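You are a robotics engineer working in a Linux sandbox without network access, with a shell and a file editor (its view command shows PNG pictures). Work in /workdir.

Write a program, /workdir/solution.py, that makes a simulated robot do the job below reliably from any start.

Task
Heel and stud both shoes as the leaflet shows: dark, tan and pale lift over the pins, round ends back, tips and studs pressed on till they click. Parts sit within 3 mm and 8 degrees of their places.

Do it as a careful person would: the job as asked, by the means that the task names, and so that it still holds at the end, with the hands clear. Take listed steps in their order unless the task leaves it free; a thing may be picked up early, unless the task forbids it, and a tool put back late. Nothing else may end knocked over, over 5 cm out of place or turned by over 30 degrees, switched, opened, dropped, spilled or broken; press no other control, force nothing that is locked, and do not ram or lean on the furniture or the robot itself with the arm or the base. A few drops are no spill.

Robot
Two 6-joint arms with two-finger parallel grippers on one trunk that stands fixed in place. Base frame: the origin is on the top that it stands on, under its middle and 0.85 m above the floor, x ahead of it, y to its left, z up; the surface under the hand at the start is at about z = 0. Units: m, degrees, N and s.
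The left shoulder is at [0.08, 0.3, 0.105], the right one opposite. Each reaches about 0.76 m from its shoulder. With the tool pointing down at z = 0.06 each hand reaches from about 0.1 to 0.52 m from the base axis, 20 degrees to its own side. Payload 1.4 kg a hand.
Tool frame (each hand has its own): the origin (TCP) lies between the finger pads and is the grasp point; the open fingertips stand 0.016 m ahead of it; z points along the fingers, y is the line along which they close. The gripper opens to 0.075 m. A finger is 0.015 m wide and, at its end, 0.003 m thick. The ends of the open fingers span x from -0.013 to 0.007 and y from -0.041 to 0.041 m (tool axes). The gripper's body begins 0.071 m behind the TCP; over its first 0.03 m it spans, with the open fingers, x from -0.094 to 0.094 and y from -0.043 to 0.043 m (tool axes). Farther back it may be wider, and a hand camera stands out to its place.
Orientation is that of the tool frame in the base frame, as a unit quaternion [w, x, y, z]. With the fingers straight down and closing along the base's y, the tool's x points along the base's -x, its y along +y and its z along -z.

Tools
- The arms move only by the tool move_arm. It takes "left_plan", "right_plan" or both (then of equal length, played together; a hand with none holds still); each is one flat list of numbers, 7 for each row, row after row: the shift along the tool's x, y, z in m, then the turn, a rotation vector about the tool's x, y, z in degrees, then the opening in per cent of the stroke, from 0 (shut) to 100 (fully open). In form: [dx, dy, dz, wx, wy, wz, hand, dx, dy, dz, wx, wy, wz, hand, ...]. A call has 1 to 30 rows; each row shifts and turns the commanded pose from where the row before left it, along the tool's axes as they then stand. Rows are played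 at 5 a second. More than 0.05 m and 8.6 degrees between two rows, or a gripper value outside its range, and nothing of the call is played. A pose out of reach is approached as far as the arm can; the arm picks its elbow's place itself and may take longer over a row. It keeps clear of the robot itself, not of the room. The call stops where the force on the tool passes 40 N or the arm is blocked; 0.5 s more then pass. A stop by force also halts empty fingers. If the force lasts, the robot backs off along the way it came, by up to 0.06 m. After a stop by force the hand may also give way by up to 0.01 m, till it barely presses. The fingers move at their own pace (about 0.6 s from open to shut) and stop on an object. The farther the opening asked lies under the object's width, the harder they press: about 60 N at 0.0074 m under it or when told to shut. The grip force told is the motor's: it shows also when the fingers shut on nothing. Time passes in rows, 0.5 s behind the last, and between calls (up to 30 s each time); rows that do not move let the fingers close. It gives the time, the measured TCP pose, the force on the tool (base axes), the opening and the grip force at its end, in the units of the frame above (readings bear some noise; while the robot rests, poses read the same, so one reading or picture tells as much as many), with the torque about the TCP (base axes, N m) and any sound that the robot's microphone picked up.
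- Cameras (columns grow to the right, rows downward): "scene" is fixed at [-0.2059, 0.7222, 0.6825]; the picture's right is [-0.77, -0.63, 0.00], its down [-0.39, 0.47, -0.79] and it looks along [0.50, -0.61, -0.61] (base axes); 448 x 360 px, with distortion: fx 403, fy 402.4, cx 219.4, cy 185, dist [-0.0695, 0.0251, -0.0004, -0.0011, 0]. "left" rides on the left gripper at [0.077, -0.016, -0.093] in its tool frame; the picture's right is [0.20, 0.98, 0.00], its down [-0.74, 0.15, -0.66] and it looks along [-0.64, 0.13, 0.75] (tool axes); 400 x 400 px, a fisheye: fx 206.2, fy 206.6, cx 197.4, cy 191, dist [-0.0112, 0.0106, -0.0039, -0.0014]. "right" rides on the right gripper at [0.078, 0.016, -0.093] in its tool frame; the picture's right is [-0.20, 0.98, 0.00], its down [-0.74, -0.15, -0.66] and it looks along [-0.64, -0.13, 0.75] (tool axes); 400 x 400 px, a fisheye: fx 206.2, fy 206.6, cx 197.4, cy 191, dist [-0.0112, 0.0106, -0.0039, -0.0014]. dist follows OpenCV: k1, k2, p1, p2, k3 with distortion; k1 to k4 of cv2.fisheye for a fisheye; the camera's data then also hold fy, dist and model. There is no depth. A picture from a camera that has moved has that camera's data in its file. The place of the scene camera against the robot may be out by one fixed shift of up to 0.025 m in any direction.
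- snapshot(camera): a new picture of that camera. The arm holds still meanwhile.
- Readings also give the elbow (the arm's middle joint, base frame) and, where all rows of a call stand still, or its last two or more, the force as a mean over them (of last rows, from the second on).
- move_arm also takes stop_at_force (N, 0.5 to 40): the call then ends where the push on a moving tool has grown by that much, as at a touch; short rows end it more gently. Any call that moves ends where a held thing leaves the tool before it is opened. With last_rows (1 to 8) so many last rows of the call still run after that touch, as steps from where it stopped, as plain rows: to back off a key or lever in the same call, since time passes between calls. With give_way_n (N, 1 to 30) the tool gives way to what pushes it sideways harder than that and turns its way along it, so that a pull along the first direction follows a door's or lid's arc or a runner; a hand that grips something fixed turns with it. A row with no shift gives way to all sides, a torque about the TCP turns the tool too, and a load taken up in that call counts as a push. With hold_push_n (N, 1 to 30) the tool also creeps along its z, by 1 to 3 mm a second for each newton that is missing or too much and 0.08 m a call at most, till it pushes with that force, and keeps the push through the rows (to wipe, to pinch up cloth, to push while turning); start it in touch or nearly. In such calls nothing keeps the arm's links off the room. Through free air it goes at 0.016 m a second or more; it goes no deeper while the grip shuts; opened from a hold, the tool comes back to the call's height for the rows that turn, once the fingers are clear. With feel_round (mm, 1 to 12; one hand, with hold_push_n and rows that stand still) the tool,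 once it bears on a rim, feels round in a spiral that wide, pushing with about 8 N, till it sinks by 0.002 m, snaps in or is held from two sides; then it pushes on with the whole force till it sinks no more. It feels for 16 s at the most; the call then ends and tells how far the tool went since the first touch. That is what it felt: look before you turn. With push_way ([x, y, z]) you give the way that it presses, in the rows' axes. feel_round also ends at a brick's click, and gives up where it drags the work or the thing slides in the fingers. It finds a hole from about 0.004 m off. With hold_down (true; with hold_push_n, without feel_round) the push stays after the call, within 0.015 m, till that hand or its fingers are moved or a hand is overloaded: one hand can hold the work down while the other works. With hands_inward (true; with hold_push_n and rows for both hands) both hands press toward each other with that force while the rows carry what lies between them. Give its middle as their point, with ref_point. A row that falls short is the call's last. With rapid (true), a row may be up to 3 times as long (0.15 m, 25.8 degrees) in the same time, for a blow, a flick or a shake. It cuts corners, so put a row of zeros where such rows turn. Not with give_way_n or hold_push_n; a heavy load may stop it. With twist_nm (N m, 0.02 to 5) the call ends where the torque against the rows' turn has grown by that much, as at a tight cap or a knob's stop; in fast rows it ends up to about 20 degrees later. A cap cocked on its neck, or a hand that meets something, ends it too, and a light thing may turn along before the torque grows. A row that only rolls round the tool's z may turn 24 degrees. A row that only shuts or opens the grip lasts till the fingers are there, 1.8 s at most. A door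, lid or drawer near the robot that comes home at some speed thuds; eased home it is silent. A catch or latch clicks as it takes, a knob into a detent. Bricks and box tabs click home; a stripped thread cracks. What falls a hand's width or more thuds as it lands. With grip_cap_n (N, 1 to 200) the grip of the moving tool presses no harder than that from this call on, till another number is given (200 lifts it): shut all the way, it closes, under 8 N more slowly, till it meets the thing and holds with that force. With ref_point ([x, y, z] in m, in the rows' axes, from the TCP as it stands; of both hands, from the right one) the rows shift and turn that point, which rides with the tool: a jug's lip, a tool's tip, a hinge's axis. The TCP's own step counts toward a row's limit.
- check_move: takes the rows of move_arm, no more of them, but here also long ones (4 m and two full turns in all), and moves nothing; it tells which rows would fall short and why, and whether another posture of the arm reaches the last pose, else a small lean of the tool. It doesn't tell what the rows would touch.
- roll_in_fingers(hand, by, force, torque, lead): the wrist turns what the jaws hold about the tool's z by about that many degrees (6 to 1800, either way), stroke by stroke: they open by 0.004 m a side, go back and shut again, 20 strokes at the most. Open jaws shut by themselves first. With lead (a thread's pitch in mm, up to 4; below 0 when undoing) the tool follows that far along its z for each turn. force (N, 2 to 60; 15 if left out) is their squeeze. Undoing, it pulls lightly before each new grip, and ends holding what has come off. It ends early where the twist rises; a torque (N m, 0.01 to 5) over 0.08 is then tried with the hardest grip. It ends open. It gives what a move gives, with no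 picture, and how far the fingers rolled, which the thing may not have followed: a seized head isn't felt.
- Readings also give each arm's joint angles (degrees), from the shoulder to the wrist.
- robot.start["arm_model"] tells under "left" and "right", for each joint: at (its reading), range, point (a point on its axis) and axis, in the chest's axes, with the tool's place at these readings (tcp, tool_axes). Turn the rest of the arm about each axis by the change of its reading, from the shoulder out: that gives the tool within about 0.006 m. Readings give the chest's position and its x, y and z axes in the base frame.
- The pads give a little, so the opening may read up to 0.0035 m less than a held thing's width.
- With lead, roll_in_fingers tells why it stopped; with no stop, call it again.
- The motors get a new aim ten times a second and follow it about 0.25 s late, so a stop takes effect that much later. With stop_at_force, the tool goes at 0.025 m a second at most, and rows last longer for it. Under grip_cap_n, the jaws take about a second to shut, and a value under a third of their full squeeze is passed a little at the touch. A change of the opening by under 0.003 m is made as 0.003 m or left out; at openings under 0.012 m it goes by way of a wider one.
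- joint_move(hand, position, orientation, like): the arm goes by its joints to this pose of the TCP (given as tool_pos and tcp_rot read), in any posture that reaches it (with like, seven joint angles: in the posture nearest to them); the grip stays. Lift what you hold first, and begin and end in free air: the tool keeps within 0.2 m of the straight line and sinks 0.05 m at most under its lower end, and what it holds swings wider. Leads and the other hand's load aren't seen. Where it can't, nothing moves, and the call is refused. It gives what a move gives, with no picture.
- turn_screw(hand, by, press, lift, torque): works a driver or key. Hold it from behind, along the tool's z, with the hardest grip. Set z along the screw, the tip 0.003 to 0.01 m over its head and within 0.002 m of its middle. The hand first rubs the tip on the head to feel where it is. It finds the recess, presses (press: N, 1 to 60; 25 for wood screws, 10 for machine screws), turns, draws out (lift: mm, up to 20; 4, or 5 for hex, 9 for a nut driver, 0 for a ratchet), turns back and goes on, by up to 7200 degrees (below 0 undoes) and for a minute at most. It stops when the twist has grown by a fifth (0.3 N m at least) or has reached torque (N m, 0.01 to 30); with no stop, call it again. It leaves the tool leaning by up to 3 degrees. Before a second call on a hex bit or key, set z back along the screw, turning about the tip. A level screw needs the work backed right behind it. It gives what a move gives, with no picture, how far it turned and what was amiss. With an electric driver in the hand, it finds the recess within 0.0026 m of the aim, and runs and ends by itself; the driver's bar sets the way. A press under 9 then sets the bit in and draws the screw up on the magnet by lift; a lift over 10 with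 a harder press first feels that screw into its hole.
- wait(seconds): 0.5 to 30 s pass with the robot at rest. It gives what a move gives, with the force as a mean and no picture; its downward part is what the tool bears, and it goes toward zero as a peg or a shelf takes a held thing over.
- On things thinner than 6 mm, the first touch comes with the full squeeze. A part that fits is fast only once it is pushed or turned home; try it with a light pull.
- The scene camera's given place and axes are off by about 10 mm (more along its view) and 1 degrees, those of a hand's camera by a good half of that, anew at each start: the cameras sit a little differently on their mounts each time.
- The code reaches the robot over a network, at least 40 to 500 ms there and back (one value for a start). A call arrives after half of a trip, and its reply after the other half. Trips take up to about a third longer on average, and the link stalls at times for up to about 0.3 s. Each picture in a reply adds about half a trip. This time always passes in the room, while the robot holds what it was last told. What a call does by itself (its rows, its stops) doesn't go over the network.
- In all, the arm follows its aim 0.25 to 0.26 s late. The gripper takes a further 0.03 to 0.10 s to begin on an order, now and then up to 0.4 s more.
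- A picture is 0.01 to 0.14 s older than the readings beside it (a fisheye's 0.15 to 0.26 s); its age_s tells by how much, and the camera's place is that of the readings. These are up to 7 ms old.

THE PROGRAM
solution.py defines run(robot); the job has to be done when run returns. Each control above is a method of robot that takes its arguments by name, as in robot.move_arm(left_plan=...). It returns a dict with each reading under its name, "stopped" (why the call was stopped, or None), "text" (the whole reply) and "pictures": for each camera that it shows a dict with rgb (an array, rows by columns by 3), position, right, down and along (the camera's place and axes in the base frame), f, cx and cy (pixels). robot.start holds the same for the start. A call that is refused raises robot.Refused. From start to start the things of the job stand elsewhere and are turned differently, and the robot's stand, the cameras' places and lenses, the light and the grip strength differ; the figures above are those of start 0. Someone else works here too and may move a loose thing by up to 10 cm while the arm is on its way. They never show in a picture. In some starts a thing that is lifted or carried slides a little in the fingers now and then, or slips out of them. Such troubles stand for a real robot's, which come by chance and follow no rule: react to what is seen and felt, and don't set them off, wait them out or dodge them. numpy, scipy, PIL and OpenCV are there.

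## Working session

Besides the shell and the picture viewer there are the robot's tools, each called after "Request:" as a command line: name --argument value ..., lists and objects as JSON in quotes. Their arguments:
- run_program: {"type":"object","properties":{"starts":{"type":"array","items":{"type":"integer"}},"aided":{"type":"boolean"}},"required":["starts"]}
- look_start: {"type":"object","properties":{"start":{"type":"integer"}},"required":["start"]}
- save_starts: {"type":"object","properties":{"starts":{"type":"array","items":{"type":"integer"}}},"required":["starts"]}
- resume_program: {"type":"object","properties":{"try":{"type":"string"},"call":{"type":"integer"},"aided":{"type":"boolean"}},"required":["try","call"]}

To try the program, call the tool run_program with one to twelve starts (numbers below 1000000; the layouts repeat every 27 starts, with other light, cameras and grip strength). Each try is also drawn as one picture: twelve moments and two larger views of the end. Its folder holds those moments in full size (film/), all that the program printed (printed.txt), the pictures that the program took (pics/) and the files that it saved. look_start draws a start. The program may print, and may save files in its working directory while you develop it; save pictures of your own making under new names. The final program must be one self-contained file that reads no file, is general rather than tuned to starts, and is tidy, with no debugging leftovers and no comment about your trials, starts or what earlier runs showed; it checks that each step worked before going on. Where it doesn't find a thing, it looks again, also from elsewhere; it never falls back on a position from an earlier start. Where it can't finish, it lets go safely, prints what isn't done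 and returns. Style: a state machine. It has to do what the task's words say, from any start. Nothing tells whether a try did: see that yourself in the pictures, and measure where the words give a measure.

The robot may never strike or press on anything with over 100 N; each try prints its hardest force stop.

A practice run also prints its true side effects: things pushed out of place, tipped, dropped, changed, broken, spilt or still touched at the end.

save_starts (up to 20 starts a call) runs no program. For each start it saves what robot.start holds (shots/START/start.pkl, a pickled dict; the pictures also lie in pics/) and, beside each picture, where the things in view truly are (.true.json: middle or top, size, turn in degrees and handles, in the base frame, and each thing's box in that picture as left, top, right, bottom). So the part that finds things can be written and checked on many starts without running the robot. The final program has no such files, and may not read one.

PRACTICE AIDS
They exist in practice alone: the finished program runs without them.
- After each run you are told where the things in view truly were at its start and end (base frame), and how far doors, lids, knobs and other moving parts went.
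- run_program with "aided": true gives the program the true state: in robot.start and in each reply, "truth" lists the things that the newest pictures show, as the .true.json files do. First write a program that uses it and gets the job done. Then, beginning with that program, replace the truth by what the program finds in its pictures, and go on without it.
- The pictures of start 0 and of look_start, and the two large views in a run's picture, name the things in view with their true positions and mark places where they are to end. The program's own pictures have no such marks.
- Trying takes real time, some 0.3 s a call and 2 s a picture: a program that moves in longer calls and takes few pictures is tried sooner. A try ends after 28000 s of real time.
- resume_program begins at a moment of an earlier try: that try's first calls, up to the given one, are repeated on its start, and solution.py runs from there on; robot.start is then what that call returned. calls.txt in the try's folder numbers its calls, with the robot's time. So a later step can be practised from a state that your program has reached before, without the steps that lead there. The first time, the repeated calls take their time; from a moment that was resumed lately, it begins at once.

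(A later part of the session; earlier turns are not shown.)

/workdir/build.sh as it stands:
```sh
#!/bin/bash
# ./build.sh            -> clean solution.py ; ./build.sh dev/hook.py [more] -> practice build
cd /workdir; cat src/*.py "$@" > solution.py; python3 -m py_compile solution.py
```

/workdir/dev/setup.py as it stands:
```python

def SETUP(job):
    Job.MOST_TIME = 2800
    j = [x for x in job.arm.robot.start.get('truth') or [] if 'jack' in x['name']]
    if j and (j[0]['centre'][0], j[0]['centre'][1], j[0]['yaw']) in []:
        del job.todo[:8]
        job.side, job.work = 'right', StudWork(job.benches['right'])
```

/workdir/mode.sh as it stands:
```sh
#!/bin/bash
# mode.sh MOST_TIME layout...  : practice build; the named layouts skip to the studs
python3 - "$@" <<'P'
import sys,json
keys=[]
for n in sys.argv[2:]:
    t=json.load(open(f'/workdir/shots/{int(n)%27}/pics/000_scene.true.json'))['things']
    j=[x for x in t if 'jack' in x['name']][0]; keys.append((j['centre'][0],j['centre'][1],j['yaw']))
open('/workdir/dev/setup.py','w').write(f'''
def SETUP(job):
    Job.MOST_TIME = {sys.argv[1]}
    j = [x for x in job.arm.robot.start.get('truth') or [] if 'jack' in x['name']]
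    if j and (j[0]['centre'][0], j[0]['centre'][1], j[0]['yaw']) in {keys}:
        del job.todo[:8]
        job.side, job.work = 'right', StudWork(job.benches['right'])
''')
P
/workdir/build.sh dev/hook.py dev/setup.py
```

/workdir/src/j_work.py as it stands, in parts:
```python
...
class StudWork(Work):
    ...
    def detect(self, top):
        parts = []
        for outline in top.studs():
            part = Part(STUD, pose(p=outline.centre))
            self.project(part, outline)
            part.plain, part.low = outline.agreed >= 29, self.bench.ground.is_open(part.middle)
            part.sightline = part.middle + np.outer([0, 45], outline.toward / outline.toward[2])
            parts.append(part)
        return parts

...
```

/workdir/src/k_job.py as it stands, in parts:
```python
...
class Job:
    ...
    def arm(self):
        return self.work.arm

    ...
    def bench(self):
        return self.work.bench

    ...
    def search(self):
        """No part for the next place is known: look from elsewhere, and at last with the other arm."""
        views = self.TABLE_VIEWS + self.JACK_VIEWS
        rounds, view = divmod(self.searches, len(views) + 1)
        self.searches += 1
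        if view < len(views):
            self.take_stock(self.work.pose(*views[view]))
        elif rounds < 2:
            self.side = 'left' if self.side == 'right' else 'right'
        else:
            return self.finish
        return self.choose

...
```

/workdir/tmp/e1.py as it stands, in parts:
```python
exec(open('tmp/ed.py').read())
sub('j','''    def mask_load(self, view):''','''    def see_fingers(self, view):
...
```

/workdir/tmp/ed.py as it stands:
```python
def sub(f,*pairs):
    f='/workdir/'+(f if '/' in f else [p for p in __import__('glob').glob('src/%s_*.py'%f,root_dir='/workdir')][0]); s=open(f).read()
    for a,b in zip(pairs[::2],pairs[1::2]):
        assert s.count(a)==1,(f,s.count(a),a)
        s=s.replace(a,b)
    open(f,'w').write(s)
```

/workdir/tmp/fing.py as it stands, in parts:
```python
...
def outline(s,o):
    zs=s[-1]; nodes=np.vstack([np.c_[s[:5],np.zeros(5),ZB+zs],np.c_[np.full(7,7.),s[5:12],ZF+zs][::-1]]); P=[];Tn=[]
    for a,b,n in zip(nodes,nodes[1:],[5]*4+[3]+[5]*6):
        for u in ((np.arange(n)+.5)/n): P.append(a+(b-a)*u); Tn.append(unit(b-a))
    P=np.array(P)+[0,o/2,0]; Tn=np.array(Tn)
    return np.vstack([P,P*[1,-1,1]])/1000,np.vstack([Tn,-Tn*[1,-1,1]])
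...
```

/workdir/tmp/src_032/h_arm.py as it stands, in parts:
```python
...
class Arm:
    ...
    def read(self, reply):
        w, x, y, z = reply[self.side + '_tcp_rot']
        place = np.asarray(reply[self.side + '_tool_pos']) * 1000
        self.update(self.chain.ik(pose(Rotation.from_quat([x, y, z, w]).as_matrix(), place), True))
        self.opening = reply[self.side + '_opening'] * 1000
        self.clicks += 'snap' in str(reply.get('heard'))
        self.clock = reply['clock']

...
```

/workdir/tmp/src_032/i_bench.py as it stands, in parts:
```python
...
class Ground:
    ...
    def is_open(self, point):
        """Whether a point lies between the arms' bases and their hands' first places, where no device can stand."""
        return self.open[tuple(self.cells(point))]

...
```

View /workdir/tmp/a.png

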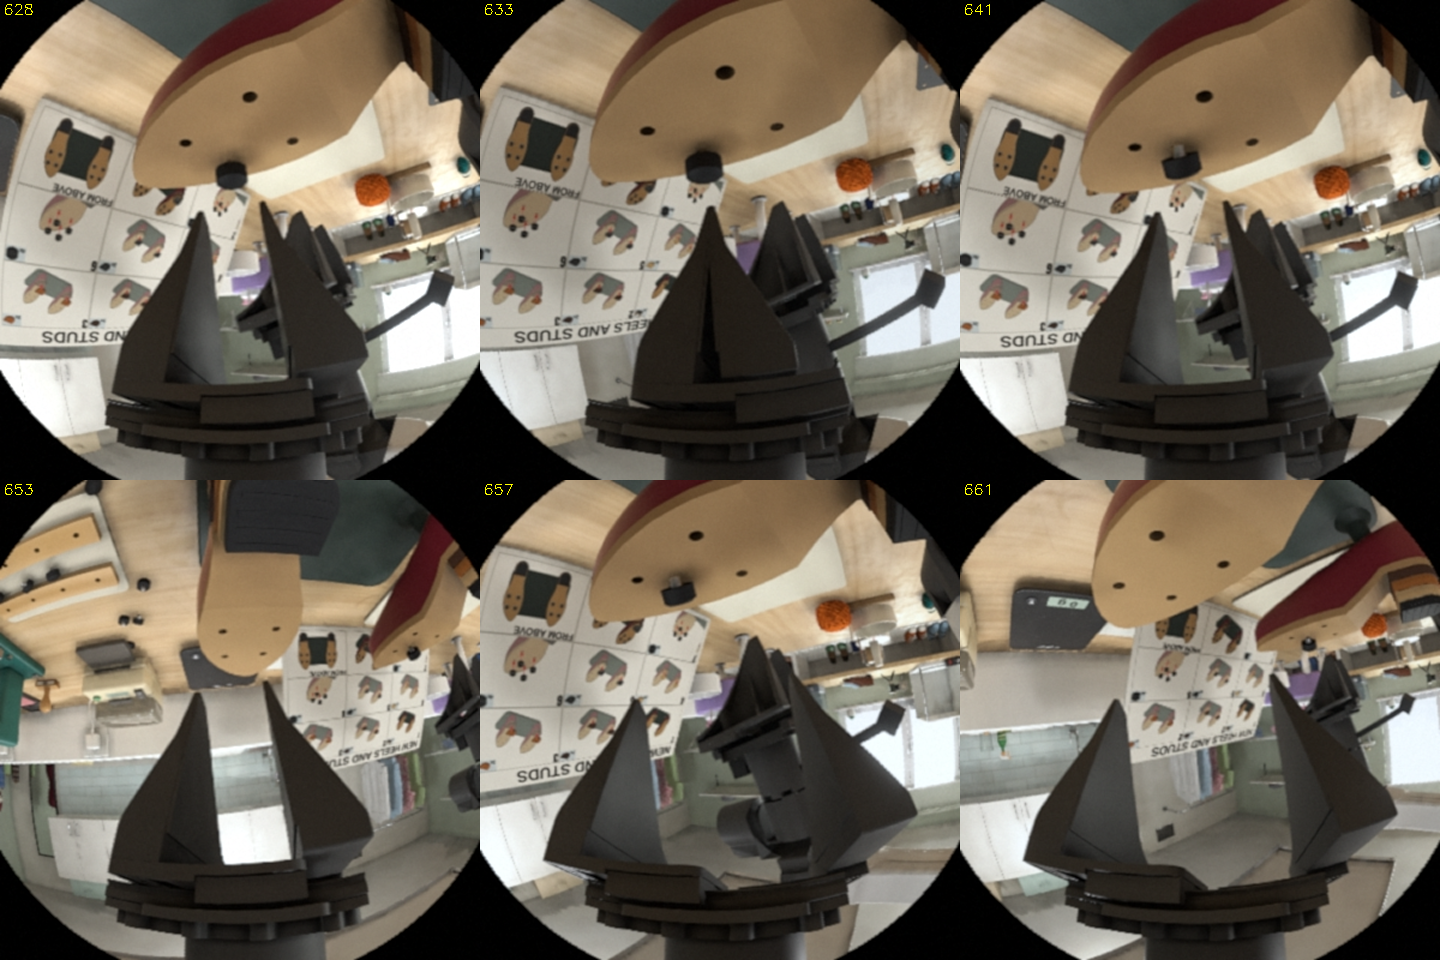

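```bash
cd /workdir && cat > tmp/e2.py <<'EOF'
exec(open('tmp/ed.py').read())
sub('j','''            part.plain, part.low = outline.agreed >= 29, self.bench.ground.is_open(part.middle)
''','''            part.plain = part.on_shoe or outline.agreed >= 29
            part.low = part.on_shoe or self.bench.ground.is_open(part.middle)
''')
sub('k','''look from elsewhere, and at last with the other arm."""
        views = self.TABLE_VIEWS + self.JACK_VIEWS
        rounds, view = divmod(self.searches, len(views) + 1)
''','''look from elsewhere, on the shoes, and with the other arm."""
        views = self.TABLE_VIEWS + self.JACK_VIEWS
        rounds, view = divmod(self.searches, len(views) + 2)
''','''        elif rounds < 2:
''','''        elif view == len(views):
            return self.inspect
        elif rounds < 2:
''')
EOF
python3 tmp/e2.py; for r in runs/0{24,28,30,31,32}_start*; do n=$(grep -c "^LOSE" $r/verbose.txt); t=$(grep -c "thud" $r/verbose.txt); [ "$n$t" != 00 ] && echo "$r lose $n thud $t $(grep -E 'Not done|Not conf|Both' $r/printed.txt | cut -c1-60)"; done; sed -n '/^class Ground/,$p' src/i_bench.py
```

```text
runs/024_start16 lose 1 thud 0 Both shoes are heeled and studded.
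runs/024_start19 lose 0 thud 1 Not done: stud on the right shoe
runs/028_start12 lose 1 thud 1 Both shoes are heeled and studded.
runs/028_start18 lose 1 thud 0 Both shoes are heeled and studded.
runs/028_start6 lose 0 thud 1 Not done: stud on the right shoe
runs/028_start7 lose 1 thud 0 Both shoes are heeled and studded.
runs/031_start100 lose 1 thud 0 Both shoes are heeled and studded.
runs/031_start84 lose 1 thud 0 Both shoes are heeled and studded.
runs/031_start87 lose 1 thud 0 Both shoes are heeled and studded.
runs/031_start95 lose 1 thud 0 Both shoes are heeled and studded.
runs/031_start99 lose 1 thud 0 Both shoes are heeled and studded.
runs/032_start100 lose 1 thud 0 Both shoes are heeled and studded.
class Ground:
    """Map of heights, from colours: bare wood, pale boards, what lies on those, and other things.

    Other things count as low at their rims and as tall farther in; so does what has not been seen,
    and what lies well beyond the farthest part, since a cream housing looks much like wood.
    The leaflet, ahead on the left, leans back.  The green eyelet press is known by its build:
    PRESS holds its base, table, ram, head, column and lever as boxes, from the base's near corner.
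    """
    PITCH = 2
    TOPS, SLOPES = np.array([[8, 0], [18, 0], [40, 0], [900, 0], [900, 0.45]]).T[..., None]
    PRESS = np.array([[0, -120, -20, 238, 0, 21], [16, -112, 0, 116, -8, 43], [53, -72, 0, 77, -48, 215],
                      [42, -85, 106, 238, -35, 174], [148, -87, 0, 225, -33, 205], [75, -78, 170, 170, -42, 255],
                      [-10, -78, 222, 75, -42, 315], [-125, -80, 280, -10, -40, 395]])

    def __init__(self, open_corners):
        self.points = level_grid(np.arange(-100, 760, self.PITCH), np.arange(-760, 760, self.PITCH), 8)
        size = self.points.shape[:2]
        self.warmth, self.weight, self.green = np.zeros(size), np.zeros(size), np.zeros(size, bool)
        self.fixtures, self.footprints = np.zeros(size, bool), np.zeros(size, np.uint8)
        self.corners = list(open_corners)
        self.open = self.within(self.corners, 45)
        self.rebuild([])

    def cells(self, points):
        cells = np.round((np.asarray(points)[..., :2] - self.points[0, 0, :2]) / self.PITCH).astype(int)
        return np.clip(cells, 0, np.array(self.points.shape[:2]) - 1)

    def within(self, corners, margin):
        mask = np.zeros(self.points.shape[:2], np.uint8)
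        cv2.fillConvexPoly(mask, cv2.convexHull(self.cells(corners)[:, ::-1].astype(np.int32)), 1)
        return self.PITCH * depth_in(mask == 0) <= margin

    def excuse(self, T, box, margin):
        """Leave a box at pose T, whose form is known, and its shadow out of the map."""
        self.fixtures |= self.within(apply(T, list(product(*box.T))), margin)

    def add(self, view):
        """Take in the colours of a picture, which count the more the steeper they are seen."""
        colour, seen = view.at(self.points)
        red, green, blue = np.moveaxis(colour, -1, 0)
        warmth = (red - blue) / (green + 1)
        steepness = unit(view.pose[:3, 3] - self.points)[..., 2]
        plain = seen & (steepness > 0.45) & (green > 0.45 * view.light) & (red > 0.92 * green) & (warmth < 0.8)
        self.weight += plain * steepness ** 10
        self.warmth += plain * steepness ** 10 * warmth
        self.green |= seen & (steepness > 0.45) & (green > 1.35 * red) & (green > 0.2 * view.light)

    def find_press(self):
        """The corner of the press's base that points to the robot's middle, or None."""
        green = morph(self.green & (self.weight == 0) & (self.points[..., 1] < -350), cv2.MORPH_OPEN, 3)
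        if green.sum() > 600:
            groups = cv2.connectedComponents(morph(green, cv2.MORPH_DILATE, 15).view(np.uint8))[1] * green
            x, y, _ = self.points[groups == np.bincount(groups[green]).argmax()].T
            edge = np.percentile(y, 97)
            corner = np.sort(x[y > edge - 40])[5]
            return np.array([corner, np.sort(y[x < corner + 120])[-12], 0])

    def board(self, warmth):
        """Masks of the pale patches with a sharp rim, and of the rectangle round the largest group of them.

        They are sought near the known parts; only the main patch is followed farther to the sides.
        """
        spread = np.vstack([np.add(self.corners, [0, side * 90]) for side in (1, -1)])
        near, wide = (self.within(corners, 45) & (self.weight > 0.02) & ~self.fixtures
                      for corners in (self.corners, spread))
        values, split = warmth[near], 0.33
        for _ in range(5):
            if (values < split).any() and (values > split).any():
                split = (np.percentile(values[values < split], 30) + np.median(values[values > split])) / 2
        patches = cv2.connectedComponents(morph(wide & (warmth < split), cv2.MORPH_OPEN, 5).view(np.uint8))[1]
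        pale, farther = np.zeros_like(near), np.zeros_like(near)
        for patch in sorted((patches * near == k + 1 for k in range(patches.max())), key=lambda patch: -patch.sum()):
            rim = morph(patch, cv2.MORPH_DILATE, 9) & near & (warmth > split)
            if patch.sum() <= 120 or not rim.any():
                continue
            level = np.median(warmth[patch])
            if not pale.any() and np.median(warmth[rim]) > level + 0.13:
                pale, farther = patch, morph(patches == patches[patch][0], cv2.MORPH_OPEN, 13)
            elif np.median(warmth[rim]) > level + 0.13 and abs(level - np.median(warmth[pale])) < 0.05:
                pale |= patch
        if not pale.any():
            return pale, pale
        pale |= farther
        groups = cv2.connectedComponents(morph(pale, cv2.MORPH_DILATE, 25).view(np.uint8))[1] * pale
        members = self.points[groups == np.bincount(groups[pale]).argmax(), :2]
        return pale, self.within(cv2.boxPoints(cv2.minAreaRect(members.astype(np.float32))), 0)

    def rebuild(self, parts):
        """Work out the solids of each height anew, leaving out the places of the known parts."""
        for part in parts:
            radius = int((part.shape.radius + 6) / self.PITCH)
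            cv2.circle(self.footprints, self.cells(part.middle)[::-1].tolist(), radius, 1, -1)
        self.corners += [part.middle[:2] for part in parts if part.seen > 1 and part.low]
        plain, footprints = self.weight > 0, self.fixtures | (self.footprints > 0)
        warmth = self.warmth / (self.weight + 1e-9)
        pale, board = self.board(warmth)
        level = np.median(warmth[pale]) if pale.any() else 0.15
        cold, wood = plain & (warmth < level + 0.1), morph(plain & (warmth > level + 0.06), cv2.MORPH_OPEN, 5)
        groups = cv2.connectedComponents(wood.view(np.uint8))[1]
        x, y = self.points[..., 0], self.points[..., 1]
        other = ~(board | wood & np.isin(groups, groups[self.open]) & (x < np.max(self.corners, 0)[0] + 95))
        self.press = self.find_press()
        if self.press is not None:
            other &= ~self.within(self.press[:2] + [[-5, 5], [245, 5], [245, -140], [-5, -140]], 6)
        tall = (self.PITCH * depth_in(other) > 22) & ~self.open & ~footprints
        leaflet = tall & (x > 420) & (y > 60) & (y < 520)
        other = morph(other & ~footprints, cv2.MORPH_OPEN, 9)
        raised = morph(board & ~cold & ~footprints, cv2.MORPH_OPEN, 7)
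        self.fields = self.PITCH * np.array([depth_in(~solid) - depth_in(solid)
                                             for solid in (board, raised, other, tall & ~leaflet, leaflet)])

    def is_open(self, point):
        """Whether a point lies between the arms' bases and their hands' first places, where no device can stand."""
        return self.open[tuple(self.cells(point))]

    def beside(self, points):
        """Level distances of points from the solids of each height."""
        cells = self.cells(points)
        return self.fields[:, cells[..., 0], cells[..., 1]]

    def distance(self, points, floor):
        """Distance of points from the table and from all that is higher than `floor` for each."""
        z = points[:, 2]
        beside = self.beside(points) + self.SLOPES * np.maximum(z - 40, 0)
        above = z - self.TOPS
        distance = np.hypot(np.maximum(beside, 0), np.maximum(above, 0)) + np.minimum(np.maximum(beside, above), 0)
        distance = np.minimum(np.where(self.TOPS > floor, distance, 99).min(0), np.where(floor < 0, z, 99))
        return np.minimum(distance, self.from_press(points))

    def from_press(self, points):
        if self.press is None:
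            return np.full(len(points), 999.0)
        return box_distance(points[:, None] - self.press, self.PRESS[:, :3], self.PRESS[:, 3:]).min(1)


class Bench:
    """The table as one arm knows it, and that arm's ways over it."""
    PLATE = np.array([[20, 208, -20], [104, 392, 10]])
    HEIGHTS, ASIDES = (50, 75, 105, 140, 175, 200, 225, 250), (0, 70, 130, -50)

    def __init__(self, arm, jack):
        self.arm, self.jack = arm, jack
        self.parts, self.bumps, self.came, self.to_jack = [], [], [], None
        self.ground = Ground([p[:2] * [1, side] for p in (arm.chain.base, arm.tool[:3, 3]) for side in (1, -1)])

    def mark_known(self):
        """Leave the jack's base and the arm's own mounting plate out of the map."""
        belief = self.arm.belief
        self.ground.excuse(belief.thing(Belief.JACK), Jack.BASE, 28)
        self.ground.excuse(belief.stand(), self.PLATE * [1, self.arm.chain.sign, 1], 15)

    def strike(self, part):
        """Take a part off the list, and with it any entry for the same place."""
        self.parts = [other for other in self.parts if not part.overlaps(other)]

    def enter(self, part):
        self.strike(part)
        self.parts.append(part)

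    def distance(self, points, but=None):
        """Distance of points from the robot's stand, the jack and the parts but one."""
        folded = apply(inv(self.arm.belief.stand()), points)
        folded[..., 1] = np.abs(folded[..., 1])
        distances = [column_distance(folded, [-30, 0], 40, 900), column_distance(folded, [60, 300], 45, 150),
                     box_distance(folded, *self.PLATE)]
        if self.to_jack is None:
            distances.append(box_distance(points, [60, -180, 0], [480, 220, 150]))
        else:
            distances.append(self.jack.distance(apply(self.to_jack, points)))
        return np.min(distances + [part.distance(points) for part in self.parts if part is not but], 0)

    def gaps(self, q, opening, but=None, load=(), floor=-1):
        """Room left round each ball of the hand and its load, and till the robot would refuse to come nearer its base.

        Fingertips may touch what is under `floor`.
        """
        chain, belief = self.arm.chain, self.arm.belief
        centres, radii = Hand.balls(opening, chain.sign)
        centres, radii = np.vstack([centres, *load]), np.r_[radii, np.full(len(load), 4)]
        T, joints, _ = chain.links(q + belief.x[Belief.OFFSET])
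        motor = joints[4] + 55 * unit((joints[3] - joints[1]) * [1, 1, 0]) - 10 * UP
        forearm = 0.7 * joints[3] + 0.3 * joints[2]
        points = apply(belief.stand(), np.vstack([apply(T, centres), joints[3:5], motor, forearm]))
        floors = np.r_[np.where(centres[:, 2] > -10, floor, -1), -1, -1, -1, -1]
        distances = np.minimum(self.distance(points, but), self.ground.distance(points, floors))
        spans = length((apply(chain.fk(q), [[-44, 0, -80], chain.camera[:3, 3]]) - chain.base)[:, :2])
        bumps = [4 * (np.abs(q - bump)[:4].max() - 5) for bump in self.bumps]
        return np.r_[distances - np.r_[radii, 45, 45, 40, 40], (spans - [143, 93]) / 2, bumps]

    def cost(self, T, opening, but=None, floor=-1, load=()):
        """How bad a tool pose is: infinite out of reach, large where the hand comes near things."""
        q = self.arm.belief.joints(T)
        margin = self.arm.chain.margin(q)
        if margin < 1:
            return np.inf
        lack = np.maximum(-self.gaps(q, opening, but, load, floor), 0)
        strain = 2 * max(7 - margin, 0) + 40 * max(3 - margin, 0) ** 2 + (q[5] / 60) ** 2
        return lack.max() ** 2 + lack.sum() / 4 + strain

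    def spots(self, part):
        """A few places, well apart, with flat and free ground for a part and room for the hand."""
        room = part.shape.radius + 14
        points = self.ground.points[::5, ::5].reshape(-1, 3)
        offset = points - self.arm.chain.base
        points = points[(abs(length(offset[:, :2]) - 275) < 85) & (offset[:, 0] > 90)]
        board, *higher = self.ground.beside(points)
        points[:, 2] = 8 * (board < 0)
        things = [self.distance(points + height * UP, part) for height in (8, 70, 120)]
        free = np.min([abs(board), *higher, *things, self.ground.from_press(points)], 0)
        rank = (length(points - part.middle) / 20 + 5 * np.maximum(room - free, 0) - np.minimum(free, 2.5 * room) / 3
                + np.maximum(np.abs(points[:, 1]) - 330, 0) / 5 + np.maximum(110 - things[2], 0) / 5)
        spots = []
        for k in np.argsort(rank)[:600]:
            if len(spots) < 5 and free[k] > 0.62 * room and all(length(points[k] - other) > 70 for other in spots):
                spots.append(points[k])
        return spots

    def way_up(self, T, height, aside):
        """Joint angles from a pose up to a height, and toward the middle of the arm's side or (below 0) outward."""
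        toward = unit((self.arm.chain.base + 200 * X * (aside > 0) - T[:3, 3]) * [1, 1, 0])
        step = aside * toward + max(height - T[2, 3], 0) * UP
        return self.arm.line(shifted(T, step), 30, T) if length(step) > 3 else []

    def routes(self, T, goal, lack):
        """Yield the ways to a pose that are clear enough, the best first: up, across in a line or a bow, and down."""
        arm = self.arm
        ends, at_ends = ((arm.tool, arm.q), (T, goal)), lack([arm.q, goal])

        def price(path, excused=0):
            lacks = lack(path)
            excess = np.maximum(lacks - excused, 0)
            return np.inf if lacks.max() > max(*at_ends, 10) + 5 else excess @ (excess + 8)

        @cache
        def leg(end, height, aside):
            path = [ends[end][1], *self.way_up(ends[end][0], height, aside)]
            return path, price(path, at_ends[end])

        heights = [0] + [height for height in self.HEIGHTS if height > min(arm.tool[2, 3], T[2, 3]) + 3]
        queue = sorted((height / 10 + np.abs(asides).sum() / 3 + 100 * abs(bow), 0, height, asides, bow)
                       for height, asides, bow in product(heights, product(self.ASIDES, repeat=2), (0, -0.4, 0.4)))
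        crossings = 0
        while queue and queue[0][0] < np.inf:
            cost, stage, height, asides, bow = heapq.heappop(queue)
            (rise, up), (fall, down) = (leg(end, height, aside) for end, aside in enumerate(asides))
            if stage == 0:
                heapq.heappush(queue, (cost + up + down, 1, height, asides, bow))
            elif stage == 2 or crossings < 70:
                corner = rise[-1] + (fall[-1] - rise[-1]) * (0.5 + bow * np.array([1, -1, -1, -1, -1, 0]))
                across = [rise[-1], *arm.ramp([rise[-1], corner, fall[-1]] if bow else [rise[-1], fall[-1]])]
                if stage == 2:
                    path = rise[:-1] + across + fall[-2::-1]
                    yield path[1:-1] + [goal + 0.3 * (path[-2] - goal), goal]
                else:
                    crossings += 1
                    halfway = np.add(across[:-1], across[1:]) / 2
                    heapq.heappush(queue, (cost + price([*across, *halfway]), 2, height, asides, bow))

    def way_to(self, T, grip=None, load=()):
        """Joint angles along the best way to a pose that the robot allows, or None."""
        arm = self.arm
        goal, opening = arm.belief.joints(T), max(arm.opening, grip or 0)
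        if arm.chain.margin(goal) < -8:
            return None

        def lack(path):
            return np.array([max(10 - self.gaps(q, opening, load=load).min(), 0) for q in path])

        routes = self.routes(T, np.clip(goal, Chain.LOW + 1.5, Chain.HIGH - 1.5), lack)
        return next(filter(arm.passes, islice(routes, 20)), None)

    def drive(self, path, grip=None):
        """Follow a way, and remember it and where the arm struck something on it."""
        arm = self.arm
        self.came = [arm.q, *path]
        try:
            arm.follow(path, grip)
        except Stopped as stop:
            self.bumps += [arm.q] * stop.struck
            raise
        arm.anchor()
        if np.abs(arm.q - path[-1]).max() > 6:
            arm.aim = arm.q.copy()
            raise Stopped('fell short')

    def park(self, load=()):
        """Go to the open middle of the arm's side.  An arm that is hemmed in first goes back the way it came."""
        T = tool_pose([300, 320 * self.arm.chain.sign, 150], 0, 15)
        path = self.way_to(T, load=load)
        if path is None and self.came:
            nearest = length(np.array(self.came) - self.arm.q).argmin()
            self.drive(self.arm.ramp([self.arm.q, *self.came[nearest::-1]]))
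            self.came, path = [], self.way_to(T, load=load)
        if path is not None:
            self.drive(path)

    def travel(self, T, grip=None, load=()):
        """Go to a pose, if need be by way of the parking place.  False if there is no way."""
        path = self.way_to(T, grip, load)
        if path is None:
            self.park(load)
            path = self.way_to(T, grip, load)
        if path is not None:
            self.drive(path, grip)
        return path is not None
```

```bash
cd /workdir && ./mode.sh 3000 && python3 tmp/dry.py 0 | tail -3 && rm -rf tmp/src_033 && cp -r src tmp/src_033
```

```text
Not done: dark lift on the left shoe, dark lift on the right shoe, tan lift on the left shoe, tan lift on the right shoe, pale lift on the left shoe, pale lift on the right shoe, tip on the left shoe, tip on the right shoe, stud on the left shoe, stud on the left shoe, stud on the left shoe, stud on the left shoe, stud on the right shoe, stud on the right shoe, stud on the right shoe, stud on the right shoe
real 4 robot 43 cpu 4 {}
```

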